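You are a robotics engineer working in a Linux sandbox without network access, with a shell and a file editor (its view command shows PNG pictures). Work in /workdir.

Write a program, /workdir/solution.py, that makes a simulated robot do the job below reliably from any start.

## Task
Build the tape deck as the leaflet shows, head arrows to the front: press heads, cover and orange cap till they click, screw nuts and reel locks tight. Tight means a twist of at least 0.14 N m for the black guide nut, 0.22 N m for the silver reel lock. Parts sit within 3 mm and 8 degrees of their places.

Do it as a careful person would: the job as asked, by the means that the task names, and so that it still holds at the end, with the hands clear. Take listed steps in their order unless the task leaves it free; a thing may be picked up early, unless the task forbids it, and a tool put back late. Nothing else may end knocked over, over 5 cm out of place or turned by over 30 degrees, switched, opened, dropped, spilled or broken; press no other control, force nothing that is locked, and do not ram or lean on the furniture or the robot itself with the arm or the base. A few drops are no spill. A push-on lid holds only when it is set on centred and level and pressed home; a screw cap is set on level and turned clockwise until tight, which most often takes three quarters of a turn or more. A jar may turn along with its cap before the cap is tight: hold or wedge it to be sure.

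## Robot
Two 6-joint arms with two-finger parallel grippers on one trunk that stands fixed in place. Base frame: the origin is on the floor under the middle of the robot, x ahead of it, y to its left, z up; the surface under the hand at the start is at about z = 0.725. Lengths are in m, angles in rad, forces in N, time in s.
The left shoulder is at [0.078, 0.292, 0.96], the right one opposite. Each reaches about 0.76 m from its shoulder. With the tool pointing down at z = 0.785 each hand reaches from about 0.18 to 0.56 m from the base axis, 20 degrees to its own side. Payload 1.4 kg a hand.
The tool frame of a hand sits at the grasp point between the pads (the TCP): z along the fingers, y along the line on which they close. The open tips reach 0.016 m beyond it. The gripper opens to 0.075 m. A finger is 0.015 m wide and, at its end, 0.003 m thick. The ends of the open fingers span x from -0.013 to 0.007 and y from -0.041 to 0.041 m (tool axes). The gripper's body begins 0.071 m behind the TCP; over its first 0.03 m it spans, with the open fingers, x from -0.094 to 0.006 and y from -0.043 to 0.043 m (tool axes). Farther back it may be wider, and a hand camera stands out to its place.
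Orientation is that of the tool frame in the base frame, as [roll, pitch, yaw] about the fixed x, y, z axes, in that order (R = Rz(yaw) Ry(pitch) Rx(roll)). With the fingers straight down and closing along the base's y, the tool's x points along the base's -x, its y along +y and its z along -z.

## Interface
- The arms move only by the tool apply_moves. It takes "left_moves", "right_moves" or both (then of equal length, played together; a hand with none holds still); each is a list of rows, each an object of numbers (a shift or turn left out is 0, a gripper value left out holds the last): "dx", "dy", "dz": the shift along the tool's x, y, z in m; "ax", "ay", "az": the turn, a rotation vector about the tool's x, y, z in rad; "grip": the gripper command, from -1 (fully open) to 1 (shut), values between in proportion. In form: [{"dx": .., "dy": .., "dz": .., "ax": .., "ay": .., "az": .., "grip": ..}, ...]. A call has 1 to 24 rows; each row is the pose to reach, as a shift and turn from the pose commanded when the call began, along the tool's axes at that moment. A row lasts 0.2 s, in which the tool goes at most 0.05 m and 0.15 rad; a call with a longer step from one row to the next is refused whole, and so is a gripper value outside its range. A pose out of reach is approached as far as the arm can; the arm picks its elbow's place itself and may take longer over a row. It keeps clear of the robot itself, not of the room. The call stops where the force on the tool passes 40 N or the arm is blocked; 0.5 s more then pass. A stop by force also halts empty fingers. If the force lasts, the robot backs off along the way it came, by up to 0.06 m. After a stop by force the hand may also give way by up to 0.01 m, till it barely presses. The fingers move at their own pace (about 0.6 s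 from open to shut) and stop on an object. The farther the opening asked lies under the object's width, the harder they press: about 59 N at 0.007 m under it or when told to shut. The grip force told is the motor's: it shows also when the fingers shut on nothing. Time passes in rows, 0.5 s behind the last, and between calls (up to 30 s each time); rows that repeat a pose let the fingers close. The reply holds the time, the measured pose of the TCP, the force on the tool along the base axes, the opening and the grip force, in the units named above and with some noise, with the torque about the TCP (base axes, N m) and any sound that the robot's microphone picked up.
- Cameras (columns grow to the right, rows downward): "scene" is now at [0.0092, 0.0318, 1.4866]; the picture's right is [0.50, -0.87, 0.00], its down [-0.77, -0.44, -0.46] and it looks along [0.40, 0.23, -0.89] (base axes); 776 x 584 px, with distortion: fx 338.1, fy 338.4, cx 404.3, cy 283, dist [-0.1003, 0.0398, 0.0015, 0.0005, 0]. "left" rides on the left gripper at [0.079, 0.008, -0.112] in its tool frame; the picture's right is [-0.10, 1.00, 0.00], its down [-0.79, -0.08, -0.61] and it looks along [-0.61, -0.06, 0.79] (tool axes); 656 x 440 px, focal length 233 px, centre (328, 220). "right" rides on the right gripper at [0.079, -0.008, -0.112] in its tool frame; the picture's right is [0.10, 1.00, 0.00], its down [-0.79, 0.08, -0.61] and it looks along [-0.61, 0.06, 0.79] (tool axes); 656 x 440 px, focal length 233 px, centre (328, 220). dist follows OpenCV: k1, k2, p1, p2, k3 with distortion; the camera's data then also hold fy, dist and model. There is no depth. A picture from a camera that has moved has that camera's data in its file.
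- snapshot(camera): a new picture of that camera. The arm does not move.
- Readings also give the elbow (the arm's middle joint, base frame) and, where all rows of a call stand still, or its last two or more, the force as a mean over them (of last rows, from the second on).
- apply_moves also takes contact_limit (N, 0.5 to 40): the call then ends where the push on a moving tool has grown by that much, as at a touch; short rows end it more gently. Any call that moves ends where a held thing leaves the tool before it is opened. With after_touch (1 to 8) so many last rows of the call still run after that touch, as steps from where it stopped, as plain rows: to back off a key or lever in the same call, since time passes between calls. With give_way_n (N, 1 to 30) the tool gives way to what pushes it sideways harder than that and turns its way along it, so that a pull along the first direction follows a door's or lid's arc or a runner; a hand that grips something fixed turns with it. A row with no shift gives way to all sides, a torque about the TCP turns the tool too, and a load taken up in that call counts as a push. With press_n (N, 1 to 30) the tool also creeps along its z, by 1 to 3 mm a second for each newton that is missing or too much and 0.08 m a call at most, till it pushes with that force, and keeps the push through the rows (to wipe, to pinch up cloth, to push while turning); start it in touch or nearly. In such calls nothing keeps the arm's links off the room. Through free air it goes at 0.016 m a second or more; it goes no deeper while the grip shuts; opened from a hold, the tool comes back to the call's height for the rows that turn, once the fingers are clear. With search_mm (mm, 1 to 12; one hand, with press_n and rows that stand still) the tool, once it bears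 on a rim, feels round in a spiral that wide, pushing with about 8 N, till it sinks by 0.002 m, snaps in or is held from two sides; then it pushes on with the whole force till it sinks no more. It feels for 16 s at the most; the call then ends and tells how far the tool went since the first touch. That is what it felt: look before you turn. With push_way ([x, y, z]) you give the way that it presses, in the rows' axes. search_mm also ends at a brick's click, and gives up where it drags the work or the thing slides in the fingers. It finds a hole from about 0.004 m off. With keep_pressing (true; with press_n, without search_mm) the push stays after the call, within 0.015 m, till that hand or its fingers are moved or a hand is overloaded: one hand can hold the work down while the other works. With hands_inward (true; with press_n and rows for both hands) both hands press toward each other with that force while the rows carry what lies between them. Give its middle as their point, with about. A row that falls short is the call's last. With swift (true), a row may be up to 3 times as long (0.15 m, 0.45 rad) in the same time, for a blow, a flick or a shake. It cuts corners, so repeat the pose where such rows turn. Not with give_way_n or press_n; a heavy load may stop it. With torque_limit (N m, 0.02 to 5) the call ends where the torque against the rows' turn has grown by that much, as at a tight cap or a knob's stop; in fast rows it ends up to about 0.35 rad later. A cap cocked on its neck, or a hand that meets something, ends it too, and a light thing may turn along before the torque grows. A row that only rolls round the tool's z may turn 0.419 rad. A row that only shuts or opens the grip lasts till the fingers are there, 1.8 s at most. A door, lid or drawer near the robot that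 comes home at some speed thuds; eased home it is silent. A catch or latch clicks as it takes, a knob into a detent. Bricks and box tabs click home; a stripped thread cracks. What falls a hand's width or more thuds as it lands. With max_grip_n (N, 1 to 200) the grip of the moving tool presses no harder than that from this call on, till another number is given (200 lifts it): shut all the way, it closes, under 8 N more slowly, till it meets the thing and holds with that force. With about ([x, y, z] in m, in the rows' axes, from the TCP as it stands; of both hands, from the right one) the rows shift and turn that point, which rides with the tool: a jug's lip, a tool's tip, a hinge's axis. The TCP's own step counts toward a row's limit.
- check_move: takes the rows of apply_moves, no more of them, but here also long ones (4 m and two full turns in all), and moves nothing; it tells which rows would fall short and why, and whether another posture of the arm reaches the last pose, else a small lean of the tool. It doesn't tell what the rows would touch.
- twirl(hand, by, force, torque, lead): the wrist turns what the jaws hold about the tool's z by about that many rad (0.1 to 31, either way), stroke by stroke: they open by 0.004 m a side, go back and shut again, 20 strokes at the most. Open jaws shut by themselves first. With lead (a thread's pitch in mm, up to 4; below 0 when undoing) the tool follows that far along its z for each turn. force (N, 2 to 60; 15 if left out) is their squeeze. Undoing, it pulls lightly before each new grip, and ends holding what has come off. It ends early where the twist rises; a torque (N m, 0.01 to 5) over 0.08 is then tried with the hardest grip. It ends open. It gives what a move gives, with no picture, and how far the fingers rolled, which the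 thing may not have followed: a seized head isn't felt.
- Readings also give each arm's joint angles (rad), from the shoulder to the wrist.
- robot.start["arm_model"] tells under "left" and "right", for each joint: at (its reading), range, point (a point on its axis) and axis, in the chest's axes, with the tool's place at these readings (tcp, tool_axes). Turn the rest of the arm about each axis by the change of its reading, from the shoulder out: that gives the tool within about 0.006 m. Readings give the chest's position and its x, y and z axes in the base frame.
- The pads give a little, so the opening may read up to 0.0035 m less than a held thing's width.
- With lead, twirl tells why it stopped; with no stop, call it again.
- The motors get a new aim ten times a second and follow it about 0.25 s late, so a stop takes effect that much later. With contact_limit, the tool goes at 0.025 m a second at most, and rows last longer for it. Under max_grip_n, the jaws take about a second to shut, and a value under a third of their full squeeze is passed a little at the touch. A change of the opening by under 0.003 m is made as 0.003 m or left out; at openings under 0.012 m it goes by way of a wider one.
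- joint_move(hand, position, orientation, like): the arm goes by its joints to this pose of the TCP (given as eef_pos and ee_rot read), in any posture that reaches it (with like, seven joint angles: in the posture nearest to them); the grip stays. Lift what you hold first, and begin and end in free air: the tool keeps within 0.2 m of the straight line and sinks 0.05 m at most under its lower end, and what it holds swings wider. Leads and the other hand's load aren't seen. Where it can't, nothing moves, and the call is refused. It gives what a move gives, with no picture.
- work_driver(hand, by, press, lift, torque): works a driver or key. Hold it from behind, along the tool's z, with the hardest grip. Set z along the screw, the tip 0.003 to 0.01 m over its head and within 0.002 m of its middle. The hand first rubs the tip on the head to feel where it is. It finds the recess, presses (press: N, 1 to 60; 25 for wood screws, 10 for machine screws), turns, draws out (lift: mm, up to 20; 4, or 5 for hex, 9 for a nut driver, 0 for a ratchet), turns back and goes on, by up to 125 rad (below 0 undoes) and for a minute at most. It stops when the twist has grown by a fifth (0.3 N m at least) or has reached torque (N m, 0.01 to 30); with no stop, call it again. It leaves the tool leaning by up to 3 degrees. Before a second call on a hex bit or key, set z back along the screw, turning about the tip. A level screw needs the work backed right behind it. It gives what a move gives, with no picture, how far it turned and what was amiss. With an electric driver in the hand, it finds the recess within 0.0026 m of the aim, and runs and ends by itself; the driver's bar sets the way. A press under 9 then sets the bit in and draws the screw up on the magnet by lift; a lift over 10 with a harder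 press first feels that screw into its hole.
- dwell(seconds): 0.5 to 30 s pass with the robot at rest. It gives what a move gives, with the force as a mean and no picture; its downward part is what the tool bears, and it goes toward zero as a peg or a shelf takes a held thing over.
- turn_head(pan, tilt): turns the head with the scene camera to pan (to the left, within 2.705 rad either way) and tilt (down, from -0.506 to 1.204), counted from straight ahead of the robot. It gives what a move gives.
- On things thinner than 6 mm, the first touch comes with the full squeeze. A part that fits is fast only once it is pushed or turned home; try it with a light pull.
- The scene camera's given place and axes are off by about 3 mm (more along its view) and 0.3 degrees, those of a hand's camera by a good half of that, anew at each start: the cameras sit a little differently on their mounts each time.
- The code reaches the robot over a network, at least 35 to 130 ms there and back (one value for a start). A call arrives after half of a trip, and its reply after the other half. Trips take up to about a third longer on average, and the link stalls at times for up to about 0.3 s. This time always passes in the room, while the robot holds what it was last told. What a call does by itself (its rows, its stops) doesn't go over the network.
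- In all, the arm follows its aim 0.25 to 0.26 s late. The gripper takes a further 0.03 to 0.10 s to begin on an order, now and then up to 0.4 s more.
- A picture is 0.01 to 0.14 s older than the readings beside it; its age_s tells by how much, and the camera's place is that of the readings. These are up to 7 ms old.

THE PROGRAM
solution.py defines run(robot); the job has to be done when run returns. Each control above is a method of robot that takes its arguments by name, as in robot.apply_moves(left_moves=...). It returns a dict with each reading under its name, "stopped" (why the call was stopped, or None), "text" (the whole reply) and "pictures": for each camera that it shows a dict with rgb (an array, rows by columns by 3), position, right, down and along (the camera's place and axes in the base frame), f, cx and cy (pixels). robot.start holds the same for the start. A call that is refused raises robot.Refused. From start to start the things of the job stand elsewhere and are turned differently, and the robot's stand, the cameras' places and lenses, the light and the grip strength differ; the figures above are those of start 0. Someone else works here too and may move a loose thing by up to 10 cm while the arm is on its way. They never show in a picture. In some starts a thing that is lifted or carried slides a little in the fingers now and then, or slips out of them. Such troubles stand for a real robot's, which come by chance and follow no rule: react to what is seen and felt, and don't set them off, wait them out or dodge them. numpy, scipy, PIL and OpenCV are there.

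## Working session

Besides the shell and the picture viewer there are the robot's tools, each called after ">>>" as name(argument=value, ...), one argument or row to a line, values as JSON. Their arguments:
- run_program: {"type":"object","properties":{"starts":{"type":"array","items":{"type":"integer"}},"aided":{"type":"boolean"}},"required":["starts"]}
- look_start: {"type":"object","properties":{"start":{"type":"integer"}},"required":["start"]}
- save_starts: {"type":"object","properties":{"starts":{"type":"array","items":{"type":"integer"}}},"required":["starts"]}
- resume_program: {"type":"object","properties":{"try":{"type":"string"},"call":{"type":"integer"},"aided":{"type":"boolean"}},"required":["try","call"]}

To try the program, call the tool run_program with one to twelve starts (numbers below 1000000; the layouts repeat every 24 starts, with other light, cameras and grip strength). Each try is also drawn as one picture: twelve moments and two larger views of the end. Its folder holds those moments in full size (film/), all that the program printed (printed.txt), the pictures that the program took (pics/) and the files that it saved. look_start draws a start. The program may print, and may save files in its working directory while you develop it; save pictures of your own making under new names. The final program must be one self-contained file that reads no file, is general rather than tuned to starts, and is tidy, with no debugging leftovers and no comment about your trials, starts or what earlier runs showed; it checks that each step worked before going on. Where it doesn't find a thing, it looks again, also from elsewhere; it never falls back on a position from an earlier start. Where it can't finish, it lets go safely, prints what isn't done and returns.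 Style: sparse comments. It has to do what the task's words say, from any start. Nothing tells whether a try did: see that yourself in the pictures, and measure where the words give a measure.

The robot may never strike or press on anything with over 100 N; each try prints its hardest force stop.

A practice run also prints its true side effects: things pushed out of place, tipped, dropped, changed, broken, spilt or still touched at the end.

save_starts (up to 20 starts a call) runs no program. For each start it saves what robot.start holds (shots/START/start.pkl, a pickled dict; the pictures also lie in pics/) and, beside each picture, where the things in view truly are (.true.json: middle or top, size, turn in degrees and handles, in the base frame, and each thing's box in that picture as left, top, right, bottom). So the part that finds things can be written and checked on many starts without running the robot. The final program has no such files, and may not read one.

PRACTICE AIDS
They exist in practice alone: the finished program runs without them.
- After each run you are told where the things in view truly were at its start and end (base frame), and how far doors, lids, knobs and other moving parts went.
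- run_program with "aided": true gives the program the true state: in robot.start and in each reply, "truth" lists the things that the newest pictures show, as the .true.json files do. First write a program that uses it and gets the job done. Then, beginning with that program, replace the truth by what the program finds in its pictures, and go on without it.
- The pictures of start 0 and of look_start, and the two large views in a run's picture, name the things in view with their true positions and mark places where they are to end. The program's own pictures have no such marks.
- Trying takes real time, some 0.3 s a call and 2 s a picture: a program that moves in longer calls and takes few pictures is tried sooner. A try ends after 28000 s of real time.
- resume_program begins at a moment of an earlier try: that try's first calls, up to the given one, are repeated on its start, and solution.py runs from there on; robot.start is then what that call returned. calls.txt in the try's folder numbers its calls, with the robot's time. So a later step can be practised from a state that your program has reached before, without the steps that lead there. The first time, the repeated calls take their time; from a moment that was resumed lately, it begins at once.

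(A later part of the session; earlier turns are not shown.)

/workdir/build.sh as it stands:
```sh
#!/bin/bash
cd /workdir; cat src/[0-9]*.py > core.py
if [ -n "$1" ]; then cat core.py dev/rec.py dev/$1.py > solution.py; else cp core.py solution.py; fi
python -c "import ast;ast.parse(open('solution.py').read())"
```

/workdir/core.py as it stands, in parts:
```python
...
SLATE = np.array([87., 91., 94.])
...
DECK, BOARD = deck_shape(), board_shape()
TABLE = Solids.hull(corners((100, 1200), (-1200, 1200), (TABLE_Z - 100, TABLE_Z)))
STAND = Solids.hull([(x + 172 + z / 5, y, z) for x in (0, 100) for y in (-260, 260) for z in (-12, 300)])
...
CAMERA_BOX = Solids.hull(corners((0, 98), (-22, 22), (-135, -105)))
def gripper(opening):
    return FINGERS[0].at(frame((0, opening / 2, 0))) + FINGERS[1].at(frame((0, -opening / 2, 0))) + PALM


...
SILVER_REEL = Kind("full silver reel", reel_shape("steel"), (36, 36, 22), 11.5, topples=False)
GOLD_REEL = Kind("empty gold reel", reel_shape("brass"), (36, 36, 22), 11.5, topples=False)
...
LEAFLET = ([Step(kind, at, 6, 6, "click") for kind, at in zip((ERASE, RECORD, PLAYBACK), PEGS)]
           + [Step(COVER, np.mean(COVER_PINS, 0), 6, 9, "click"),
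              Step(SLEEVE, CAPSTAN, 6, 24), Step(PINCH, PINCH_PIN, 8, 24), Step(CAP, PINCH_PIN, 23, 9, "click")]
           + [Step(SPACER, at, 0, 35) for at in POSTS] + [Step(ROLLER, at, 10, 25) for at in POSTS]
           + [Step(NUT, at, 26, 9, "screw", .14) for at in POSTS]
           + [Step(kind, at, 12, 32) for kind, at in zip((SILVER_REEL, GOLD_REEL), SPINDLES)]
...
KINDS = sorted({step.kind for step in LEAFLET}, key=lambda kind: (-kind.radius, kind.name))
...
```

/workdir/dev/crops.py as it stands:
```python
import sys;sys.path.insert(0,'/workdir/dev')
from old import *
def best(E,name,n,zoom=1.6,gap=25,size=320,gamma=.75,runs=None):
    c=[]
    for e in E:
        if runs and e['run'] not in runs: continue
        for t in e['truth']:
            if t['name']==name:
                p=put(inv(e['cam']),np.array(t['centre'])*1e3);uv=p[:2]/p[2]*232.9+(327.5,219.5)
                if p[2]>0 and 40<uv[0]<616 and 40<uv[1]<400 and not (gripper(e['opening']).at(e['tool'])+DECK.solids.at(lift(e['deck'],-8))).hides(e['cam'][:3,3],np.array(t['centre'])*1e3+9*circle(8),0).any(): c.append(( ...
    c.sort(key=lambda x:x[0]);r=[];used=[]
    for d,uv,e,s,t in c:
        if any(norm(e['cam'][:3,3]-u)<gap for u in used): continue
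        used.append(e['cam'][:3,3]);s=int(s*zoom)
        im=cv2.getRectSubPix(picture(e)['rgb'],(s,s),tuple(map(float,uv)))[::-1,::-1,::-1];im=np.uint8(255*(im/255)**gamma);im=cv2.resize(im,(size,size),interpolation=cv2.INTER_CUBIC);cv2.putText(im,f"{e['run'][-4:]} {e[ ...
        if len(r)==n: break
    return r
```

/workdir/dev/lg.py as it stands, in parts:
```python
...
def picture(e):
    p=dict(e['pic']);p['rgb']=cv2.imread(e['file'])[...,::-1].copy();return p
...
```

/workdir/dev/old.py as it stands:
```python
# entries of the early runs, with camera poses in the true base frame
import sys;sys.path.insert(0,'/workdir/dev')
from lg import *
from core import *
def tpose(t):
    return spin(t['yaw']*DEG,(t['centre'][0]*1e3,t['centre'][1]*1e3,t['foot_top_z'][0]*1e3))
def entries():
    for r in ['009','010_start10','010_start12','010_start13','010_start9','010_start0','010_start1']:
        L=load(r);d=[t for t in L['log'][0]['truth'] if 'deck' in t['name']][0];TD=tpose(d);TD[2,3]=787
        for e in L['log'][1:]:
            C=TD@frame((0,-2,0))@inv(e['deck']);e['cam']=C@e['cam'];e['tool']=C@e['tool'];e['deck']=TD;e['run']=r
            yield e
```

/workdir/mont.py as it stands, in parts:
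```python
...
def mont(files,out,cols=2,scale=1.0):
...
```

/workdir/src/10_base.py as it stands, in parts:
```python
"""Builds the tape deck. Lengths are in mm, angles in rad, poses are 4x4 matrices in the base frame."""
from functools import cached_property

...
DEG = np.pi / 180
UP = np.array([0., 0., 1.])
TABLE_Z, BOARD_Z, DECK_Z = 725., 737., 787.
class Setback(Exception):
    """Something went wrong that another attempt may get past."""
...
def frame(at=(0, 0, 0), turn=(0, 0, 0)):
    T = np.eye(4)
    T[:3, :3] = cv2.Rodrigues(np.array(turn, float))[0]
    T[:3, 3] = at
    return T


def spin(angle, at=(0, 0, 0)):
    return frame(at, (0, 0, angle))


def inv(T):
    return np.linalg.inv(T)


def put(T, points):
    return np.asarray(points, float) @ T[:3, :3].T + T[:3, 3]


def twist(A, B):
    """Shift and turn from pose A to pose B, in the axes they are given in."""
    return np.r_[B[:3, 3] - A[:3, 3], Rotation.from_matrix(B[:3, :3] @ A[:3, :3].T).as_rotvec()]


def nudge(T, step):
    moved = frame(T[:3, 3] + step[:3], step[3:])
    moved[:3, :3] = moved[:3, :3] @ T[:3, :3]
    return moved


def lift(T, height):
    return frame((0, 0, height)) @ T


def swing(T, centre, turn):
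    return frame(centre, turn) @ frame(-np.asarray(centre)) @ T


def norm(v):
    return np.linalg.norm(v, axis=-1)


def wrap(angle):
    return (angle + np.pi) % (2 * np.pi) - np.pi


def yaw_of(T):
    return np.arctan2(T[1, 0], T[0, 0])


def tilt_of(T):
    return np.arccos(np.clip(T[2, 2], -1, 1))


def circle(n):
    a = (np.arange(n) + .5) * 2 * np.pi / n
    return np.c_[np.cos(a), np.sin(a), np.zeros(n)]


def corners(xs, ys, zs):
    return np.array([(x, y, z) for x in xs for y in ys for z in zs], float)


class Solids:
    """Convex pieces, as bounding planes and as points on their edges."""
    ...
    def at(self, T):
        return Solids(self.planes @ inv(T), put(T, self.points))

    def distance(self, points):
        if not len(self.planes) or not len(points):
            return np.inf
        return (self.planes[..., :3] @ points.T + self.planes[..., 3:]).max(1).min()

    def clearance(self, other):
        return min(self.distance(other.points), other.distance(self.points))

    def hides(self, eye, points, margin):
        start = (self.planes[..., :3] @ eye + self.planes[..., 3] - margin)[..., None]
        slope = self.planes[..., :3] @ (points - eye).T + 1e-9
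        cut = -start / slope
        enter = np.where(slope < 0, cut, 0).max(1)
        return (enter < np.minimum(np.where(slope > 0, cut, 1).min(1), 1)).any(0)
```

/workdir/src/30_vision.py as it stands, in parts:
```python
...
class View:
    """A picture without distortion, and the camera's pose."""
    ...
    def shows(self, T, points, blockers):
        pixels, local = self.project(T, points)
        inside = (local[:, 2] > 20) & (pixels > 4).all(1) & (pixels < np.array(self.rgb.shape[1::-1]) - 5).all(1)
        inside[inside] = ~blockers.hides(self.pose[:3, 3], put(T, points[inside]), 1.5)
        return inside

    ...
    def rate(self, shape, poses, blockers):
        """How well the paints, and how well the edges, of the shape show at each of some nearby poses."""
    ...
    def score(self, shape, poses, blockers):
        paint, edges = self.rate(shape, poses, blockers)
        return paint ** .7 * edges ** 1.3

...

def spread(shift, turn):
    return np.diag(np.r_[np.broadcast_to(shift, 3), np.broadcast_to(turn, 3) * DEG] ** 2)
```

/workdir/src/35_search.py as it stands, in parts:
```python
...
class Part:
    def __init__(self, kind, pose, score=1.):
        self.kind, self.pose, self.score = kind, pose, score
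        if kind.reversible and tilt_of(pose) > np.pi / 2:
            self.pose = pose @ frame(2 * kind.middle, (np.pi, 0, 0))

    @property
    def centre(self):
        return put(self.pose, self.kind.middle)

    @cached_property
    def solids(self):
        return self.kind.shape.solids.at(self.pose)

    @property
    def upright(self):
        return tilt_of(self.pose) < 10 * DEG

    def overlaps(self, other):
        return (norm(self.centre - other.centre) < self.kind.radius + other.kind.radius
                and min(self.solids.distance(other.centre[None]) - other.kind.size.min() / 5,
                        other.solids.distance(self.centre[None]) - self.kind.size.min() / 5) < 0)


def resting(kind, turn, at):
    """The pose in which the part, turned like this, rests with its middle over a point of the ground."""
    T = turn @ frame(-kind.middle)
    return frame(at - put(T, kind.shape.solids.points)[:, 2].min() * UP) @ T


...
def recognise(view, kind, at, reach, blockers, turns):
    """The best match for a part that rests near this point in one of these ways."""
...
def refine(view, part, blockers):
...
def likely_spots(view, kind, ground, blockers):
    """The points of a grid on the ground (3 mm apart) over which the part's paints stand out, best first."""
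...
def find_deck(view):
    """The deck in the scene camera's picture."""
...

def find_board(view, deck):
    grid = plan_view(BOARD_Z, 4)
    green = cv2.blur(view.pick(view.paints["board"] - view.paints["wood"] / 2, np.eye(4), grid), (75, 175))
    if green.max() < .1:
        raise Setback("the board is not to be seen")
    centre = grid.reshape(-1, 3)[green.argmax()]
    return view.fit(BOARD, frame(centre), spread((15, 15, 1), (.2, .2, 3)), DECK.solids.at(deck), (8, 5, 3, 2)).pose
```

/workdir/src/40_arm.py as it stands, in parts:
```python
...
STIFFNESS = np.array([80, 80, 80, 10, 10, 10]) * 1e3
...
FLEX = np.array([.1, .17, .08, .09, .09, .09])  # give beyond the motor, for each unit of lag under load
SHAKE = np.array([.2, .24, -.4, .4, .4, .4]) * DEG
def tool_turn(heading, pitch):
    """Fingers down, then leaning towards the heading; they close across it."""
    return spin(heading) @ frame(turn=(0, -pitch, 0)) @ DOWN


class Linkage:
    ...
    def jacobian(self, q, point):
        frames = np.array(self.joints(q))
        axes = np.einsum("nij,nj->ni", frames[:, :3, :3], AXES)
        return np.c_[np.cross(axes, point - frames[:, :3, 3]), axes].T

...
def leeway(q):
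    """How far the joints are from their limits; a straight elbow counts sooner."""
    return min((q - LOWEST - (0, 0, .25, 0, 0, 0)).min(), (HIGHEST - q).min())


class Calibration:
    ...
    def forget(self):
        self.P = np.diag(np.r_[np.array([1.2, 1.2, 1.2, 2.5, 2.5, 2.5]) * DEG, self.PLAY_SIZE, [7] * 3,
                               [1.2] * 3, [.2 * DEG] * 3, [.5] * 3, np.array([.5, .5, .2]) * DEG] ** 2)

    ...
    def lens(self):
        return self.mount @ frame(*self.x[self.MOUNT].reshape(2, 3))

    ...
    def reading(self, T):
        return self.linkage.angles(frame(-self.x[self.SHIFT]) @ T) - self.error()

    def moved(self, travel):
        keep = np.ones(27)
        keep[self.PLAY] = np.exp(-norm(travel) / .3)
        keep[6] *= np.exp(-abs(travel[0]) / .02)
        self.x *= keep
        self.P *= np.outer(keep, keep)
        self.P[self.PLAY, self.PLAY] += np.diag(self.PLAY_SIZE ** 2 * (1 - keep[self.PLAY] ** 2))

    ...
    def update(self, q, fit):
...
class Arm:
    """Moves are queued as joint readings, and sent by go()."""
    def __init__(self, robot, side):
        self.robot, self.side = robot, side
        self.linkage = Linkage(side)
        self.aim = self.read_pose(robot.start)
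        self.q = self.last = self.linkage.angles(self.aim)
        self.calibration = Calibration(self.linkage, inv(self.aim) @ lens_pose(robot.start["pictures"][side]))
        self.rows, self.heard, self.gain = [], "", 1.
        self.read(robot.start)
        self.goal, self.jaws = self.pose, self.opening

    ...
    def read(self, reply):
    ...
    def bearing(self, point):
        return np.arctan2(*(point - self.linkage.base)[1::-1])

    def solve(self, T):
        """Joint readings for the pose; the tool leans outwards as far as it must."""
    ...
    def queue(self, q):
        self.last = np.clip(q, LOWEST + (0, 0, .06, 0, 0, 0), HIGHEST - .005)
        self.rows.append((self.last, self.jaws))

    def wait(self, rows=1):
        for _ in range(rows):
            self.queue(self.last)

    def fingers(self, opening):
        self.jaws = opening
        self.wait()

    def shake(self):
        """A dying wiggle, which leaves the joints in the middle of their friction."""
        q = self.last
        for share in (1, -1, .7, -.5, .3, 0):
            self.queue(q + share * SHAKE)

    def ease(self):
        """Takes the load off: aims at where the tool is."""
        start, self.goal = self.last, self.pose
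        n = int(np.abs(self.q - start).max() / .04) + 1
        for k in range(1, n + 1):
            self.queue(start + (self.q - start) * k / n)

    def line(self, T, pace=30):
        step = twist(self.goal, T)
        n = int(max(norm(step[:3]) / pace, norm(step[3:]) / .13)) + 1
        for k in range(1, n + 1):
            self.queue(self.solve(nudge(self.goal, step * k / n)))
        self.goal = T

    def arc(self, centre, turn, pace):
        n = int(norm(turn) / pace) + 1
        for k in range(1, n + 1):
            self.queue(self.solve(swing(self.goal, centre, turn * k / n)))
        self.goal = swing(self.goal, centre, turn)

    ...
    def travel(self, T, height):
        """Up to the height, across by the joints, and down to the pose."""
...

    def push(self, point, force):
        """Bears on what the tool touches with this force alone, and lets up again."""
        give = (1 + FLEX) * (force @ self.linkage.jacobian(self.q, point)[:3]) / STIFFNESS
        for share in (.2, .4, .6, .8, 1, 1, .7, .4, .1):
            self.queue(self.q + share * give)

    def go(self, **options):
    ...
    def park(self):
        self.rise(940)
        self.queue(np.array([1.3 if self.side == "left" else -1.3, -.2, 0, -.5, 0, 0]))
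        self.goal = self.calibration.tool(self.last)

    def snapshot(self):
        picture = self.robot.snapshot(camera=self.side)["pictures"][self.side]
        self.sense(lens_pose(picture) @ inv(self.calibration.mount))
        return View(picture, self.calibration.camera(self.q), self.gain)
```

```bash
cd /workdir && python - <<'E'
s=open('src/10_base.py').read()
s=s.replace('''    def hides(self, eye''','''    def top(self, points):
        """The height of the highest piece over or under each point."""
        heights = np.zeros(len(points))
        for planes in self.planes:
            rise = planes[:, 2] + 1e-9
            cut = -(points[:, :2] @ planes[:, :2].T + planes[:, 3]) / rise
            high, low = cut[:, rise > 0].min(1), cut[:, rise < 0].max(1)
            heights = np.where(high > low, np.maximum(heights, high), heights)
        return heights

    def hides(self, eye''')
s=s.replace("from functools","import copy\nfrom functools")
open('src/10_base.py','w').write(s)

s=open('src/30_vision.py').read()
s=s.replace('''    @cached_property
    def light(self):''','''    def moved(self, pose):
        view = copy.copy(self)
        view.pose = pose
        return view

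    @cached_property
    def light(self):''')
s=s.replace('''def spread(shift, turn):
    return np.diag(np.r_[np.broadcast_to(shift, 3), np.broadcast_to(turn, 3) * DEG] ** 2)
''','''def spread(shift, turn, heading=0.):
    """Covariance of a pose, from its deviations (mm and degrees) along the heading, across it and upwards."""
    axes = np.kron(np.eye(2), spin(heading)[:3, :3])
    return axes @ np.diag(np.r_[np.broadcast_to(shift, 3), np.broadcast_to(turn, 3) * DEG] ** 2) @ axes.T
''')
open('src/30_vision.py','w').write(s)

s=open('src/35_search.py').read()
s=s.replace('''    def overlaps(self, other):''','''    @property
    def merit(self):
        """A large part outranks the small one that a detail of it resembles."""
        return self.score + .02 * min(self.kind.radius, 20)

    def width(self, tool):
        """What it measures between the fingers."""
        share, size = np.abs(tool[:3, 1] @ self.pose[:3, :3]), self.kind.size
        return share @ size if self.kind.turns else norm(share[:2]) * size[0] + share[2] * size[2]

    def overlaps(self, other):''')
s=s.replace('''def find_board(''','''def lock_on(view, deck, doubt, blockers):
    """The deck in the picture of a camera that may look some degrees aside from where it is thought to."""
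    angles = np.arange(-8, 8.1, 1) * DEG
    poses = np.array([swing(deck, view.pose[:3, 3], turn) for turn in corners(angles, angles, angles)])
    paint, edges = view.rate(DECK, poses, blockers)
    fits = [view.fit(DECK, deck, doubt, blockers, (10, 6, 4, 3, 2, 2), poses[k])
            for k in np.argsort(-paint * (edges + .3))[:12:2]]
    return max(fits, key=lambda fit: fit.hits)


def find_board(''')
open('src/35_search.py','w').write(s)

s=open('src/40_arm.py').read()
s=s.replace('''    def arc(self, centre''','''    def sink(self, depth):
        """Straight down, with a wiggle that keeps friction from drawing the tool aside."""
        n = int(depth / 1.5)
        for k in range(1, n + 1):
            self.queue(self.solve(lift(self.goal, -depth * k / n)) + (-1) ** k * .6 * SHAKE)
        self.line(lift(self.goal, -depth), 50)
        self.wait()

    def arc(self, centre''')
s=s.replace('''    def push(self, point, force):
        """Bears on what the tool touches with this force alone, and lets up again."""
        give = (1 + FLEX) * (force @ self.linkage.jacobian(self.q, point)[:3]) / STIFFNESS
        for share in (.2, .4, .6, .8, 1, 1, .7, .4, .1):
            self.queue(self.q + share * give)
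''','''    def bear(self, point, shares, force=0., torque=0.):
        """Presses down on the point and twists clockwise about it, with nothing else; in N and N m."""
        load = np.r_[-force * UP, -1e3 * torque * UP] @ self.linkage.jacobian(self.q, point)
        for share in shares:
            self.queue(self.q + share * (1 + FLEX) * load / STIFFNESS)
''')
open('src/40_arm.py','w').write(s)
E
cat > src/45_plan.py <<'E'


# ---------------------------------------------------------------- planning

CRUISE = 880.  # the TCP's height on its way
ABOVE = 45.  # how far above its grip the hand looks at a part
HEADINGS = np.arange(0, 360, 15) * DEG
PITCHES = np.arange(-45, 51, 5) * DEG


def grasp(centre, low, heading, pitch):
    """The tool aims at the centre, with the lowest corner of its fingertips at the height low."""
    depth = (centre[2] - low - 7.5 * abs(np.sin(pitch))) / np.cos(pitch)
    return frame(centre) @ tool_turn(heading, pitch) @ frame((0, 0, depth - 16))


def grasp_axis(low, heading, pitch):
    """A grasp of something that stands on the origin."""
    return grasp((low + 6 * np.cos(pitch) + 7.5 * abs(np.sin(pitch))) * UP, low, heading, pitch)


def heading_of(tool):
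    return np.arctan2(-tool[0, 1], tool[1, 1])


class Hold:
    """A pose of the tool, how wide its fingers are to open there, and how awkward that is."""

    def __init__(self, pose=None, opening=0., cost=np.inf):
        self.pose, self.opening, self.cost = pose, opening, cost


class Planner:
    """Chooses holds that the arm reaches with room to spare, and from which its camera sees the work."""

    def __init__(self, arm, view, ground, things, part=None):
        self.arm, self.view, self.ground, self.things, self.part = arm, view, ground, things, part
        self.deck = arm.calibration.deck

    def strain(self, T, rise=ABOVE):
        q = self.arm.calibration.reading(T)
        room = min(leeway(q), leeway(self.arm.calibration.reading(lift(T, rise))))
        return 3 / room + 4 * abs(q[5]) + 10 * abs(q[4]) + 3 * norm(q - self.arm.q) if room > .07 else np.inf

    def risk(self, T, opening):
        hand = (gripper(opening) + CAMERA_BOX).at(T)
        gaps = np.array([hand.at(frame(4 * UP)).clearance(self.ground), hand.clearance(self.things)])
        return (40 / gaps).sum() if gaps.min() > 1.5 else np.inf

    def seen(self, T, points, blockers):
        return self.view.moved(T @ self.arm.calibration.lens()).shows(np.eye(4), points, blockers)

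    def part_unseen(self, T):
        points = self.part.centre + self.part.kind.size.min() / 3 * circle(6)
        return 60 * (~self.seen(lift(T, ABOVE), points, self.things)).mean()

    def deck_unseen(self, T):
        points = put(self.deck, DECK.edges[::4, :3])
        points = points[norm(points - T[:3, 3]) < 200]
        return 600 / (self.seen(lift(T, 20), points, gripper(25).at(lift(T, 20))).sum() + 5)

    def best(self, poses, width, blindness=None):
        best = Hold()
        for strain, T in sorted(((self.strain(T), T) for T in poses), key=lambda pair: pair[0]):
            if strain >= best.cost - 15:
                break
            strain += blindness(T) if blindness else 0
            for margin in (18, 12, 7):
                if strain + 120 / margin < best.cost - 8:
                    cost = strain + 120 / margin + self.risk(T, width + margin)
                    if cost < best.cost:
                        best = Hold(T, width + margin, cost)
        return best

    def direct(self, step):
        """Holds that take the upright part and set it on its place."""
        kind, seat = step.kind, self.deck @ step.seat
        turns = [spin(turn) for turn in kind.turns or HEADINGS]
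        sides = {0: 0}
        if kind.turns == [0]:
            sides = {90: 0, -90: 0, 0: 25, 180: 25}
        grips = [(abs(pitch) / DEG + 5 * raised + extra, grasp_axis(kind.tips + raised, side * DEG, pitch))
                 for pitch in PITCHES[PITCHES > -.3] for raised in (0, 4) for side, extra in sides.items()]
        best = np.inf, None, None
        for extra, grip in sorted(grips, key=lambda pair: pair[0]):
            if extra + 60 < best[0]:
                width = self.part.width(self.part.pose @ grip)
                take = self.best([self.part.pose @ turn @ grip for turn in turns], width, self.part_unseen)
                if extra + take.cost + 30 < best[0]:
                    place = self.best([seat @ turn @ grip for turn in turns], width, self.deck_unseen)
                    if extra + take.cost + place.cost < best[0]:
                        best = extra + take.cost + place.cost, take, place
        return best[1:]

    def free_spot(self, pitch, width):
        """Where on the table a part can be set down."""
        spots = corners((250, 290), np.arange(-200, 201, 50), [TABLE_Z]) + self.arm.linkage.base * (0, 1, 0)
        room = np.array([self.things.distance(spot[None] + 12 * UP) for spot in spots])
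        spots = spots[room > min(70, .8 * room.max())]
        return self.best([frame(spot) @ grasp_axis(2, heading, pitch) for spot in spots for heading in HEADINGS[::2]],
                         width)

    def by_table(self):
        """Holds that take the part and set it down on the table, more upright than it was."""
        part, axis = self.part, self.part.pose[:3, 2]
        tilt, foot = tilt_of(part.pose), part.solids.points[:, 2].min()
        if np.sin(tilt) > .3:
            headings = np.arctan2(axis[1], axis[0]) + HEADINGS[::6]
        else:
            headings = yaw_of(part.pose) + HEADINGS[::6 if part.kind.turns else 1]
        wanted = np.pi / 2 if tilt > 150 * DEG else 0
        toppling = np.arctan2(*part.kind.size[[0, 2]])
        spots = [self.free_spot(pitch, part.kind.size[0]) for pitch in PITCHES]
        best = np.inf, None, None
        for heading in headings:
            for pitch in PITCHES:
                for raised in (0, 4, 8):
                    low = max(foot + 1.5, part.centre[2] - 13) + raised
                    T = grasp(part.centre + max(0, low + 8 - part.centre[2]) * UP, low, heading, pitch)
                    misses = np.array([abs(tilt_of(tool_turn(0, then) @ inv(T) @ part.pose) - wanted) for then in PITCHES])
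                    costs = 300 * np.minimum(misses / toppling, 1) ** 2 + [spot.cost for spot in spots] + 8 * raised
                    if costs.min() + 25 < best[0] and part.width(T) < 55 and low < part.centre[2] + 3:
                        take = self.best([T], part.width(T), self.part_unseen)
                        if costs.min() + take.cost < best[0]:
                            best = costs.min() + take.cost, take, spots[costs.argmin()]
        return best[1:]

    def free_headings(self, foot, low, pitch, opening):
        """The longest run of headings, counter-clockwise, through which the hand can turn about an upright axis."""
        runs = [[]]
        for heading in self.arm.bearing(foot) + np.arange(-130, 131, 10) * DEG:
            T = frame(foot) @ grasp_axis(low, heading, pitch)
            if self.strain(T, 8) + self.risk(T, opening) < 80:
                runs[-1].append(heading)
            else:
                runs.append([])
        return max(runs, key=len)

    def lookouts(self, middle):
        for point in corners((250, 380, 510), middle[1] + np.arange(-450, 451, 150), [CRUISE + 10]):
            for turn in (-.9, 0, .9):
                for pitch in (0, .25, .5):
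                    T = frame(point) @ tool_turn(self.arm.bearing(point) + turn, pitch)
                    if self.strain(T, 0) + self.risk(T, 75) < 45:
                        yield T
                        break
E
cat > src/50_job.py <<'E'


# ---------------------------------------------------------------- the job

GOOD = .45  # the score from which a part counts as recognised
PECKS = [(0, 0), (0, 0), (1.3, 0), (-1.3, 0), (0, 1.3), (0, -1.3), (2.6, 0), (-2.6, 0)]
PRESS = (.2, .4, .6, .8, 1, 1, 1, .7, .4, .15)


class Job:
    def __init__(self, robot):
        self.robot = robot
        self.arms = [Arm(robot, side) for side in ("left", "right")]
        self.arm = None
        self.todo, self.done = list(LEAFLET), []
        self.sightings = []
        self.held = None  # the part in the fingers, in the camera's frame

    # what is where

    @property
    def deck(self):
        return self.arm.calibration.deck

    @property
    def camera(self):
        return self.arm.calibration.camera(self.arm.q)

    @property
    def load(self):
        return Part(self.held.kind, self.camera @ self.held.pose)

    def seat(self, step):
        return self.deck @ step.seat

    def offset(self, step):
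        """Where the held part's foot is, from its place."""
        return self.load.pose[:3, 3] - self.seat(step)[:3, 3]

    def built(self):
        return sum((step.kind.shape.solids.at(self.seat(step)) for step in self.done), Solids())

    def hand(self):
        return gripper(self.arm.opening).at(self.arm.pose)

    def fixtures(self):
        return DECK.solids.at(self.deck) + self.built() + STAND.at(self.board)

    def ground(self):
        return TABLE + BOARD.solids.at(self.board)

    def needed(self, kind):
        return sum(step.kind is kind for step in self.todo)

    def loose(self):
        """The best sightings that agree with each other and with the leaflet's count."""
        parts = []
        for part in sorted(self.sightings, key=lambda part: -part.merit):
            if (sum(other.kind is part.kind for other in parts) < self.needed(part.kind) - (
                    self.held is not None and self.held.kind is part.kind)
                    and not any(part.overlaps(other) for other in parts)):
                parts.append(part)
        return parts

    def missing(self, kinds):
        found = [part.kind for part in self.loose() if part.score > GOOD]
        return [kind for kind in kinds if found.count(kind) < self.needed(kind)]

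    def planner(self, part=None):
        others = [other.solids for other in self.loose() if part is None or not other.overlaps(part)]
        return Planner(self.arm, self.view, self.ground(), sum(others, self.fixtures()), part)

    # looking

    def go(self, **options):
        stopped = self.arm.go(**options)
        if stopped:
            raise Setback(stopped)

    def orient(self):
        """Finds the deck with the scene camera, and calibrates the nearer arm on it."""
        for arm in self.arms:
            arm.park()
            arm.go()
        for pan in (.5, 0, -.5, None):
            try:
                view = View(self.robot.snapshot(camera="scene")["pictures"]["scene"])
                deck = find_deck(view)
                board = find_board(view, deck)
                break
            except Setback:
                if pan is None:
                    raise
                self.robot.turn_head(pan=pan, tilt=1.)
        arm = self.arm = self.arm or self.arms[int(deck[1, 3] < 0)]
        self.board = spin(yaw_of(board), (*board[:2, 3], BOARD_Z))
        arm.calibration.deck = spin(yaw_of(deck), (*deck[:2, 3], DECK_Z))
        arm.calibration.forget()
        for k, (shift, heading) in enumerate([((-90, 0, 175), 0), ((-80, 60, 115), -50), ((-80, -60, 115), 50)]):
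            arm.travel(frame(self.deck[:3, 3] + shift) @ tool_turn(heading * DEG, 10 * DEG), CRUISE)
            arm.wait(2)
            self.go()
            self.view = arm.snapshot()
            if k == 0:
                arm.calibration.update(arm.q, lock_on(self.view, self.deck, arm.calibration.doubt(arm.q), self.hand()))
                arm.calibration.forget()
                self.view.pose = self.camera
            self.align()
            if k == 0:
                slate = DECK.faces["slate"][:, :3]
                slate = slate[self.view.shows(self.deck, slate, self.hand() + self.built())]
                arm.gain = SLATE / np.median(self.view.pick(self.view.rgb, self.deck, slate), axis=0)

    def align(self):
        """Corrects the calibration by the deck in the last picture; tells whether the deck showed."""
        calibration, q = self.arm.calibration, self.arm.q
        blockers = self.hand() + self.built() + (self.load.solids if self.held else Solids())
        doubt = calibration.doubt(q)
        fit = self.view.fit(DECK, self.deck, doubt, blockers)
        surprise = twist(self.deck, fit.pose)
        self.aligned = fit.hits > 40 and fit.share > .6 and surprise @ np.linalg.solve(doubt, surprise) < 40
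        if self.aligned:
            calibration.update(q, fit)
            self.view.pose = self.camera
        return fit

    def look(self):
        self.go()
        self.view = self.arm.snapshot()
        self.align()
        return self.view

    def floor_plan(self):
        """A grid of points on whatever a part may lie on."""
        grid = np.stack(np.meshgrid(np.arange(180, 740, 3.), self.board[1, 3] + np.arange(-600, 600, 3.), 0), -1)[:, :, 0]
        grid[..., 2] = (self.ground() + DECK.solids.at(self.deck) + self.built()).top(grid.reshape(-1, 3)).reshape(grid.shape[:2])
        return grid

    def scan(self, view, blockers, floor, kinds, fallen=False):
        for kind in kinds:
            turns = kind.fallen if fallen else kind.standing
            for spot in likely_spots(view, kind, floor, blockers)[:4] if turns else []:
                part = recognise(view, kind, spot, max(12 if fallen else 7, kind.radius / 3), blockers, turns)
                if part.score > .25:
                    self.sightings.append(part)

    def survey(self, kinds, near=None):
        """Looks over the table, each time where least is known, until these kinds of parts are found."""
        floor, planner = self.floor_plan(), self.planner()
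        cells = floor[::8, ::8].reshape(-1, 3) + 8 * UP
        unknown = np.exp(-(norm(cells - self.board[:3, 3]) / 480) ** 4) * (cells[:, 2] < DECK_Z)
        if near is not None:
            unknown = .2 * unknown + np.exp(-(norm((cells - near)[:, :2]) / 130) ** 2)
        lookouts = list(planner.lookouts(self.board[:3, 3]))
        covers = np.array([planner.seen(T, cells, gripper(self.arm.opening).at(T) + self.fixtures())
                           * np.clip((400 - norm(cells - put(T, self.arm.calibration.lens()[:3, 3]))) / 80, 0, .9)
                           for T in lookouts])
        views = []
        for count in range(1, 15):
            k = (covers @ unknown).argmax()
            unknown = unknown * (1 - covers[k])
            covers[k] = 0
            self.arm.travel(lookouts[k], CRUISE)
            self.arm.wait(2)
            views.append((self.look(), self.hand() + self.fixtures()))
            self.scan(*views[-1], floor, [kind for kind in KINDS if self.needed(kind)])
            while views and (near is not None or count >= 6):
                self.scan(*views.pop(), floor, self.missing(kinds), fallen=True)
            if not self.missing(kinds):
                break

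    def inspect(self, part):
        """Replaces what was known of the part's surroundings by a close look; gives the part as it shows now."""
        view, blockers = self.look(), self.hand() + self.fixtures()
        blockers = sum((other.solids for other in self.loose() if not other.overlaps(part)), blockers)
        self.sightings = [other for other in self.sightings if not other.overlaps(part)]
        spot = part.centre.copy()
        spot[2] = part.solids.points[:, 2].min()
        guesses = [recognise(view, kind, spot, 8, blockers, kind.standing) for kind in KINDS if self.needed(kind)]
        if not part.upright or max(guess.score for guess in guesses if guess.kind is part.kind) < .55:
            guesses.append(recognise(view, part.kind, spot, 10, blockers, part.kind.fallen))
        self.sightings += [guess for guess in guesses if guess.score > .25]
        for other in self.loose():
            if other.kind is part.kind and other.overlaps(part):
                return other
        self.scan(view, blockers, self.floor_plan(), [part.kind])

    def watch_load(self, shifts, turns):
        """Finds the held part between the fingers; the doubts are along the heading, across it and upwards."""
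        shape, expected, tool = self.held.kind.shape, self.camera @ self.taken, self.arm.pose
        blockers = self.hand() + self.built()
        slips = corners(np.arange(-10, 4.1, 2), np.arange(-30, 31, 10) * DEG, [0])
        poses = np.array([lift(swing(expected, put(tool, (0, 0, 10)), turn * tool[:3, 1]), drop) for drop, turn, _ in slips])
        scores = self.view.score(shape, poses, blockers) * np.where(norm(slips) < .01, 1, .7)
        pose = self.view.fit(shape, poses[scores.argmax()], spread(shifts, turns, heading_of(tool)), blockers, (4, 3, 2, 2)).pose
        self.held = Part(self.held.kind, inv(self.camera) @ pose, self.view.score(shape, pose[None], blockers)[0])

    # handling

    def holds(self, width):
        return -4.5 < self.arm.opening - width < 2

    def approach(self, step):
        """Brings the open hand above a part of the step's kind; gives the part, and where to take and put it."""
        part = None
        for _ in range(8):
            fresh = part is not None
            if not fresh:
                if not any(other.kind is step.kind for other in self.loose()):
                    self.survey([step.kind], self.last_seen)
                parts = [other for other in self.loose() if other.kind is step.kind]
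                if not parts:
                    raise Setback("it is not to be found")
                part = min(parts, key=lambda other: norm(other.centre - self.seat(step)[:3, 3]) - 500 * (other.score > GOOD))
            planner = self.planner(part)
            take, place = planner.direct(step) if part.upright else (None, None)
            direct = take is not None
            if not direct:
                take, place = planner.by_table()
            if take is None:
                raise Setback("there is no way to take hold of it")
            way = twist(self.arm.pose, lift(take.pose, ABOVE))
            if fresh and norm(way[:3]) < 20 and norm(way[3:]) < .4:
                return part, take, place, direct
            self.arm.jaws = take.opening
            self.arm.travel(lift(take.pose, ABOVE), CRUISE)
            self.arm.wait(2)
            self.last_seen = part.centre
            part = self.inspect(part)
        raise Setback("it does not keep still")

    def pick(self, part, take):
        arm, kind, target = self.arm, part.kind, take.pose
        arm.jaws = take.opening
        arm.line(lift(target, 25))
        trim = np.zeros(3)
        for _ in range(3):
            arm.line(frame(trim) @ target, 8)
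            arm.shake()
            self.go()
            trim += .6 * twist(arm.pose, target)[:3]
            seen = refine(self.look(), part, self.hand() + self.fixtures())
            if seen.score < .2:
                raise Setback("it is not between the fingers")
            target, part = frame(seen.centre - part.centre) @ target, seen
            if norm(twist(arm.pose, target)[:3]) < 2:
                break
        arm.fingers(0)
        self.go()
        if not self.holds(part.width(target)):
            raise Setback("the fingers have missed it")
        self.sightings = [other for other in self.sightings if not other.overlaps(part)]
        centred = frame(-put(inv(arm.pose), part.centre)[1] * arm.pose[:3, 1]) @ part.pose
        self.held = Part(kind, inv(self.camera) @ centred)
        self.taken = self.held.pose
        self.look()
        self.watch_load((1.5, .6, .7), (.5, 1, 4 if kind.turns or not part.upright else .01))
        self.taken = self.held.pose
        arm.line(lift(arm.goal, 25), 10)

    def release(self, opening):
        arm = self.arm
        self.last_seen, self.held = self.load.centre if self.held else arm.pose[:3, 3], None
        arm.ease()
        arm.fingers(opening)
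        arm.line(lift(arm.goal, ABOVE), 10)
        arm.wait(2)
        self.go()

    def set_down(self, place):
        """Lowers the held part on to the table and lets go."""
        gap = put(place.pose @ inv(self.arm.pose), self.load.solids.points)[:, 2].min() - TABLE_Z
        target = lift(place.pose, -min(gap, 1.5))
        self.arm.travel(lift(target, 20), CRUISE)
        self.arm.line(target, 6)
        self.arm.shake()
        self.go()
        part = self.load
        self.release(place.opening)
        spot = np.array([*part.centre[:2], TABLE_Z])
        self.inspect(Part(part.kind, resting(part.kind, np.eye(4), spot)))

    def fetch(self, step):
        """Takes the step's part so that it can be set on its place, and gives the hold for that."""
        for _ in range(4):
            part, take, place, direct = self.approach(step)
            self.pick(part, take)
            if direct:
                return place
            self.set_down(place)
        raise Setback("it does not come to stand upright")

    def line_up(self, step, turn, aside, heights, doubts):
        """Steers the held part over its pin by sight."""
        arm, trim = self.arm, np.zeros(6)
        reach = step.kind.radius if step.kind.turns else 0

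        def target(height):
            wanted = frame(aside) @ self.seat(step) @ spin(turn, (0, 0, step.pin + height))
            return wanted @ inv(self.load.pose) @ arm.pose

        for height in heights:
            pose = target(height)
            arm.line(nudge(pose, trim), 8)
            arm.shake()
            self.go()
            trim += .6 * twist(arm.pose, pose)
            self.look()
            self.watch_load(*doubts)
            miss = twist(self.load.pose, target(height) @ inv(arm.pose) @ self.load.pose)
            if height == heights[-1] and norm(miss[:2]) + reach * abs(miss[5]) < .7:
                break
        arm.goal = swing(frame(.7 * miss[:3] * (1, 1, 0)) @ arm.calibration.tool(arm.last), self.load.centre, .7 * miss[5] * UP)

    def peck(self, step):
        """Lowers the part lightly; tells how far it has gone on to its pin."""
        self.arm.sink(self.offset(step)[2] - step.pin + 8)
        self.go()
        return step.pin - self.offset(step)[2]

    def press(self, step, force):
        self.arm.bear(self.load.centre, PRESS, force=force)
        self.go()
        self.arm.ease()

    def set_on(self, step, place):
        """Gets the held part on to its pin, and clicks it home if it is such a part."""
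        arm, kind = self.arm, step.kind
        turn = yaw_of(inv(self.seat(step)) @ place.pose @ inv(arm.pose) @ self.load.pose)
        if kind.turns:
            turn = min(kind.turns, key=lambda other: abs(wrap(other - turn)))
        arm.travel(lift(place.pose, step.pin + 14), CRUISE)
        heights, turns = (14, 4, 4, 4, 4), (.5, 2, 2 if kind.turns else .01)
        shifts = (.6, .4, 1.)
        for k, aside in enumerate([(0, 5)] * (step.fixing == "screw") + PECKS):
            self.line_up(step, turn, put(spin(heading_of(place.pose)), (*aside, 0)), heights, (shifts, turns))
            depth = self.peck(step)
            if step.fixing == "click":
                if depth > 1.5 or k:
                    arm.heard = ""
                    for force in (20, 32):
                        self.press(step, force)
                        if "snap" in arm.heard:
                            return self.go()
            elif depth > (3.5 if step.fixing is None else 1.3 if k else np.inf):
                return
            if abs(depth) < 4:
                self.taken = inv(self.camera) @ lift(self.load.pose, depth)
                self.held.pose, shifts = self.taken, (1.5, .5, .15)
            heights = heights[-4:]
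            arm.ease()
            arm.line(lift(arm.goal, 7 + max(0, depth)), 8)
        raise Setback("it does not go on")

    def lower(self, step):
        self.arm.line(lift(self.arm.goal, -self.offset(step)[2]), 5)
        self.arm.shake()
        self.go()
        if self.offset(step)[2] > 2.5:
            self.press(step, 8)
            self.go()

    def tighten(self, step, foot):
        """Twists the part until it bears more than the leaflet's torque; tells whether it did."""
        arm, start = self.arm, heading_of(self.arm.pose)
        for _ in range(12):
            before = heading_of(arm.pose)
            arm.bear(foot, (.5, 1, 1), force=1, torque=step.torque + .2)
            self.go(max_grip_n=40)
            if wrap(before - heading_of(arm.pose)) < .3 * DEG:
                return True
        return False

    def screw(self, step, place):
        arm, planner, opening = self.arm, self.planner(), step.kind.size[0] + 22
        foot = self.seat(step)[:3, 3]
        runs = {pitch: planner.free_headings(foot, 4, pitch, opening) for pitch in PITCHES[PITCHES >= 0]}
        pitch = max(runs, key=lambda pitch: len(runs[pitch]) - 6 * pitch)
        if len(runs[pitch]) < 4:
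            raise Setback("there is no room to turn it")
        first, last = runs[pitch][-1], runs[pitch][0]
        own = planner.free_headings(foot, step.kind.tips + 4, np.arccos(-place.pose[2, 2]), step.kind.size[0])
        span = max(0, wrap(heading_of(arm.pose) - own[0] - 2) + 2) if own else 0
        for _ in range(int(9 * 2 * np.pi / (first - last))):
            arm.arc(foot, -span * UP, .14)
            stopped = arm.go(torque_limit=step.torque + .1, max_grip_n=20)
            self.stroked(step, stopped)
            if stopped and self.tighten(step, foot):
                return
            self.held = None
            arm.ease()
            arm.fingers(opening)
            heading = last + wrap(heading_of(arm.goal) - last - 2) + 2
            arm.line(frame(foot) @ grasp_axis(4, heading, pitch), 8)
            arm.arc(foot, (first - heading) * UP, .28)
            self.go(swift=True)
            arm.shake()
            self.go()
            arm.fingers(0)
            self.go()
            if not self.holds(step.kind.size[0]):
                raise Setback("it has come off its thread")
            span = first - last
        raise Setback("it does not get tight")

    def stroked(self, step, stopped):
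        pass

    def sitting(self, step):
        """The step's part as it shows on its pin."""
        view, blockers, kind = self.look(), self.hand() + self.built(), step.kind
        poses = np.array([self.seat(step) @ spin(turn, (0, 0, height))
                          for height in np.arange(0, step.pin) for turn in kind.turns or [0]])
        pose = poses[view.score(kind.shape, poses, blockers).argmax()]
        pose = view.fit(kind.shape, pose, spread((.4, .4, 2), (.5, .5, 2 if kind.turns else .01)), blockers, (3, 2)).pose
        return Part(kind, pose, view.score(kind.shape, pose[None], blockers)[0])

    def mount(self, step):
        place = self.fetch(step)
        self.set_on(step, place)
        if step.fixing == "screw":
            self.screw(step, place)
        elif step.fixing is None:
            self.lower(step)
        self.arm.wait()
        self.go(max_grip_n=200)
        self.release(place.opening)
        self.sitting(step)

    def recover(self):
        arm = self.arm
        arm.rows = []
        if self.held and self.holds(self.load.width(arm.pose)):
            arm.ease()
            self.set_down(self.planner().free_spot(np.arccos(-arm.pose[2, 2]), arm.opening))
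        else:
            self.release(max(arm.jaws, 40))

    def build(self):
        self.orient()
        self.last_seen = None
        self.survey(KINDS)
        while self.todo:
            for attempt in range(4):
                try:
                    self.mount(self.todo[0])
                    break
                except Setback as setback:
                    self.setback(setback)
                    self.recover()
            self.done.append(self.todo.pop(0))
        self.arm.park()
        self.go()

    def setback(self, setback):
        pass
E
cat > /tmp/b.py <<'E'
import sys;sys.path.insert(0,'/workdir/dev')
from crops import *
import json,time
runs=['009','010_start10','010_start12','010_start13','010_start9','010_start0','010_start1']
for r in runs:
    L=load(r);e=L['log'][1];sc=L['log'][0];TD=tpose([t for t in sc['truth'] if 'deck' in t['name']][0]);TD[2,3]=787
    v=View(picture(e));t0=time.time()
    f=lock_on(v,TD,spread(15,4),gripper(75).at(e['tool']));print(r,f.hits,round(f.share,2),twist(f.pose,v.pose@inv(e['cam'])@e['deck'])[:3],round(time.time()-t0,1))
E
./build.sh; python /tmp/b.py
```

```text
009 377 0.86 [-2.2   0.07  0.54] 0.9
010_start10 396 0.85 [-2.05  0.08 -0.09] 0.8
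010_start12 410 0.88 [-2.13 -0.32  0.02] 0.8
010_start13 400 0.85 [-2.09 -0.09  0.1 ] 0.9
010_start9 420 0.86 [-2.41  0.26  0.02] 0.8
010_start0 383 0.87 [-1.88  0.01 -0.05] 0.9
010_start1 409 0.87 [-2.03 -0.21  0.12] 0.8
```

```bash
cd /workdir && cat > /tmp/c.py <<'E'
import sys;sys.path.insert(0,'/workdir/dev')
from crops import *
import json,time,types
E=pickle.load(open('/tmp/E.pkl','rb'))
for r in ['009','010_start10','010_start12','010_start13','010_start9','010_start0','010_start1'][int(sys.argv[1])::2]:
    es=[e for e in E if e['run']==r and e['tag'] in('deck','survey')]
    J=Job.__new__(Job);J.todo=list(LEAFLET);J.done=[];J.sightings=[];J.held=None
    J.arm=types.SimpleNamespace(calibration=types.SimpleNamespace(deck=es[0]['deck']));J.board=frame(es[0]['deck'][:3,3]+(10.5,0,-50))
    v=View(picture(es[0]),es[0]['cam']);sl=DECK.faces['slate'][:,:3];sl=sl[v.shows(J.deck,sl,gripper(75).at(es[0]['tool']))];gain=SLATE/np.median(v.pick(v.rgb,J.deck,sl),axis=0)
    t0=time.time();floor=J.floor_plan();T={}
    for e in es:
        if e['tag']=='survey':
            J.scan(View(picture(e),e['cam'],gain),gripper(e['opening']).at(e['tool'])+J.fixtures(),floor,KINDS)
            for t in e['truth']: T[tuple(t['centre'])]=t
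    print(r,'time',round(time.time()-t0,1),gain,len(J.sightings))
    out=[]
    for p in J.loose():
        t=min(T.values(),key=lambda t:norm(np.array(t['centre'])*1e3-p.centre));d=p.centre-np.array(t['centre'])*1e3
        ok=t['name']==p.kind.name and norm(d)<10
        out.append(f"{p.kind.name.split()[-2][:4]}{p.kind.name.split()[-1][:4]} {p.score:.2f} "+(f"{norm(d):.0f}"+(f" y{wrap(yaw_of(p.pose)-t['yaw']*DEG)/DEG:.0f}" if p.kind.turns else '') if ok else f"?? {p.centre.round()} near {t['name']} {norm(d):.0f}"))
    print('   ','; '.join(out));print('    missing',[k.name for k in J.missing(KINDS)])
E
python /tmp/c.py 0 > /tmp/o0 & python /tmp/c.py 1; wait; cat /tmp/o0
```

```text
010_start10 time 3.3 [1.19 1.12 1.13] 25
    reellock 0.94 1; reellock 0.93 1; pincroll 0.95 1; guidnut 0.96 1; guidroll 0.86 2; headcove 0.69 1 y-180; playhead 0.79 1 y-1; recohead 0.76 1 y-4; rollcap 0.79 ?? [452. 510. 743.] near green playback head 63; erashead 0.71 1 y0; guidnut 0.65 1; capsslee 0.66 1; brasspac 0.42 ?? [450. 207. 798.] near bare tape deck 88
    missing ['empty gold reel', 'full silver reel', 'guide roller', 'brass spacer']
010_start13 time 2.8 [1.06 1.14 1.18] 26
    guidroll 1.01 2; reellock 0.94 2; guidnut 0.97 1; pincroll 0.93 1; reellock 0.89 1; headcove 0.69 ?? [512.   1. 752.] near rubber pinch roller 59; recohead 0.80 2 y1; playhead 0.78 1 y-1; erashead 0.75 1 y1; brasspac 0.82 2; rollcap 0.76 ?? [452. 510. 743.] near green playback head 63; brasspac 0.79 3; guidnut 0.64 2; capsslee 0.68 1
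    missing ['empty gold reel', 'full silver reel', 'guide roller']
010_start0 time 3.0 [0.98 0.93 0.89] 25
    reellock 0.93 2; guidnut 0.98 1; reellock 0.92 3; pincroll 0.90 2; guidroll 0.89 4; guidroll 0.85 2; headcove 0.63 ?? [512.   1. 752.] near rubber pinch roller 60; playhead 0.69 1 y1; recohead 0.67 2 y2; guidnut 0.64 2; rollcap 0.69 ?? [452. 511. 743.] near green playback head 63; erashead 0.59 2 y2; capsslee 0.72 1; brasspac 0.59 2; brasspac 0.43 ?? [447. 212. 798.] near bare tape deck 87
    missing ['empty gold reel', 'full silver reel', 'brass spacer']
009 time 5.3 [1.04 1.01 1.01] 49
    headcove 0.98 ?? [512.   1. 752.] near rubber pinch roller 50; guidroll 1.01 1; goldreel 0.84 2; pincroll 0.96 2; guidnut 0.98 1; erashead 0.92 1 y-1; recohead 0.86 1 y2; reellock 0.83 1; playhead 0.85 1 y0; reellock 0.80 4; brasspac 0.91 6; brasspac 0.79 1; guidroll 0.65 1; guidnut 0.64 2; rollcap 0.67 ?? [451. 510. 742.] near green playback head 64; capsslee 0.74 2
    missing ['full silver reel']
010_start12 time 2.7 [1.12 1.14 1.13] 27
    headcove 0.91 ?? [512.   1. 752.] near rubber pinch roller 60; reellock 0.94 3; reellock 0.93 1; guidroll 0.91 2; playhead 0.85 1 y-2; recohead 0.83 1 y2; brasspac 0.90 0; guidnut 0.77 1; guidroll 0.73 1; erashead 0.65 1 y1; rollcap 0.63 ?? [452. 510. 743.] near green playback head 63; guidnut 0.58 2; pincroll 0.53 2; capsslee 0.60 1; brasspac 0.41 ?? [447. 212. 798.] near bare tape deck 86
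    missing ['empty gold reel', 'full silver reel', 'brass spacer']
010_start9 time 2.8 [1.05 1.02 1.01] 30
    headcove 0.96 1 y-180; reellock 0.94 1; reellock 0.91 3; pincroll 0.87 1; guidroll 0.86 2; playhead 0.83 1 y1; erashead 0.83 2 y-2; recohead 0.78 3 y2; rollcap 0.81 ?? [452. 561. 743.] near green playback head 64; guidnut 0.76 2; brasspac 0.76 1; guidnut 0.62 1; capsslee 0.59 1; guidroll 0.31 ?? [395. -57. 734.] near black guide nut 57; brasspac 0.42 ?? [445. 260. 798.] near bare tape deck 89
    missing ['empty gold reel', 'full silver reel', 'guide roller', 'brass spacer']
010_start1 time 2.6 [1.02 1.03 1.06] 31
    pincroll 0.94 1; reellock 0.90 1; reellock 0.87 2; guidroll 0.88 2; guidnut 0.89 1; brasspac 0.96 2; brasspac 0.95 1; erashead 0.81 1 y5; headcove 0.67 ?? [512.   1. 752.] near rubber pinch roller 59; recohead 0.77 1 y1; guidroll 0.78 1; playhead 0.75 1 y1; rollcap 0.79 ?? [452. 510. 743.] near black erase head 55; guidnut 0.65 2; capsslee 0.70 1
    missing ['empty gold reel', 'full silver reel']
```

```bash
cd /workdir && cat > /tmp/d.py <<'E'
import sys;sys.path.insert(0,'/workdir/dev')
from crops import *
import json,time,types
E=pickle.load(open('/tmp/E.pkl','rb'));ims=[]
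for r in ['009','010_start10','010_start13']:
    es=[e for e in E if e['run']==r and e['tag'] in('deck','survey')]
    J=Job.__new__(Job);J.todo=list(LEAFLET);J.done=[];J.sightings=[];J.held=None
    J.arm=types.SimpleNamespace(calibration=types.SimpleNamespace(deck=es[0]['deck']));J.board=frame(es[0]['deck'][:3,3]+(10.5,0,-50))
    floor=J.floor_plan()
    for e in es:
        if e['tag']=='survey':
            v=View(picture(e),e['cam']);B=gripper(e['opening']).at(e['tool'])+J.fixtures()
            if r=='010_start10': ims.append(picture(e)['rgb'][::-1,::-1,::-1])
            for k in (SILVER_REEL,GOLD_REEL):
                for t in e['truth']:
                    if t['name']==k.name:
                        T=tpose(t);print(r,k.name,norm(T[:3,3]-e['cam'][:3,3]).round(),v.rate(k.shape,T[None],B),likely_spots(v,k,floor,B)[:4,:2].tolist())
mont(ims,'v/a.png',2,1)
E
python /tmp/d.py
```

```text
009 full silver reel 473.0 (array([0.98]), array([0.81])) [[420.0, 414.0], [351.0, 540.0]]
009 empty gold reel 695.0 (array([0.]), array([0.])) [[423.0, 414.0], [390.0, 588.0]]
009 full silver reel 382.0 (array([0.97]), array([0.88])) [[555.0, 540.0], [453.0, 603.0], [423.0, 417.0], [567.0, 414.0]]
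009 empty gold reel 650.0 (array([0.]), array([0.])) [[567.0, 411.0], [429.0, 417.0], [396.0, 591.0]]
009 full silver reel 662.0 (array([0.]), array([0.])) [[408.0, 177.0], [315.0, 60.0]]
009 empty gold reel 462.0 (array([0.97]), array([0.8])) [[420.0, 132.0], [315.0, 57.0], [456.0, 9.0]]
009 full silver reel 608.0 (array([0.]), array([0.])) [[417.0, -114.0], [516.0, 15.0], [609.0, 0.0], [591.0, 126.0]]
009 empty gold reel 376.0 (array([1.02]), array([0.76])) [[615.0, 33.0], [549.0, 6.0], [417.0, -111.0], [546.0, 159.0]]
010_start10 full silver reel 397.0 (array([0.96]), array([0.76])) [[426.0, 420.0], [453.0, 591.0], [540.0, 372.0], [390.0, 579.0]]
010_start10 empty gold reel 623.0 (array([0.]), array([0.])) [[540.0, 375.0], [429.0, 417.0], [393.0, 579.0]]
010_start10 full silver reel 583.0 (array([0.]), array([0.])) [[426.0, 129.0], [513.0, 27.0], [327.0, -51.0]]
010_start10 empty gold reel 402.0 (array([1.02]), array([0.83])) [[429.0, 132.0], [561.0, 6.0]]
010_start13 full silver reel 399.0 (array([1.02]), array([0.81])) [[429.0, 411.0], [453.0, 591.0], [573.0, 408.0], [396.0, 588.0]]
010_start13 empty gold reel 624.0 (array([0.]), array([0.])) [[543.0, 375.0], [432.0, 414.0], [396.0, 588.0], [519.0, 540.0]]
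010_start13 full silver reel 581.0 (array([0.]), array([0.])) [[426.0, 138.0], [513.0, 27.0], [351.0, 72.0], [393.0, -48.0]]
010_start13 empty gold reel 401.0 (array([1.02]), array([0.81])) [[432.0, 135.0], [564.0, 6.0], [546.0, 165.0]]
```

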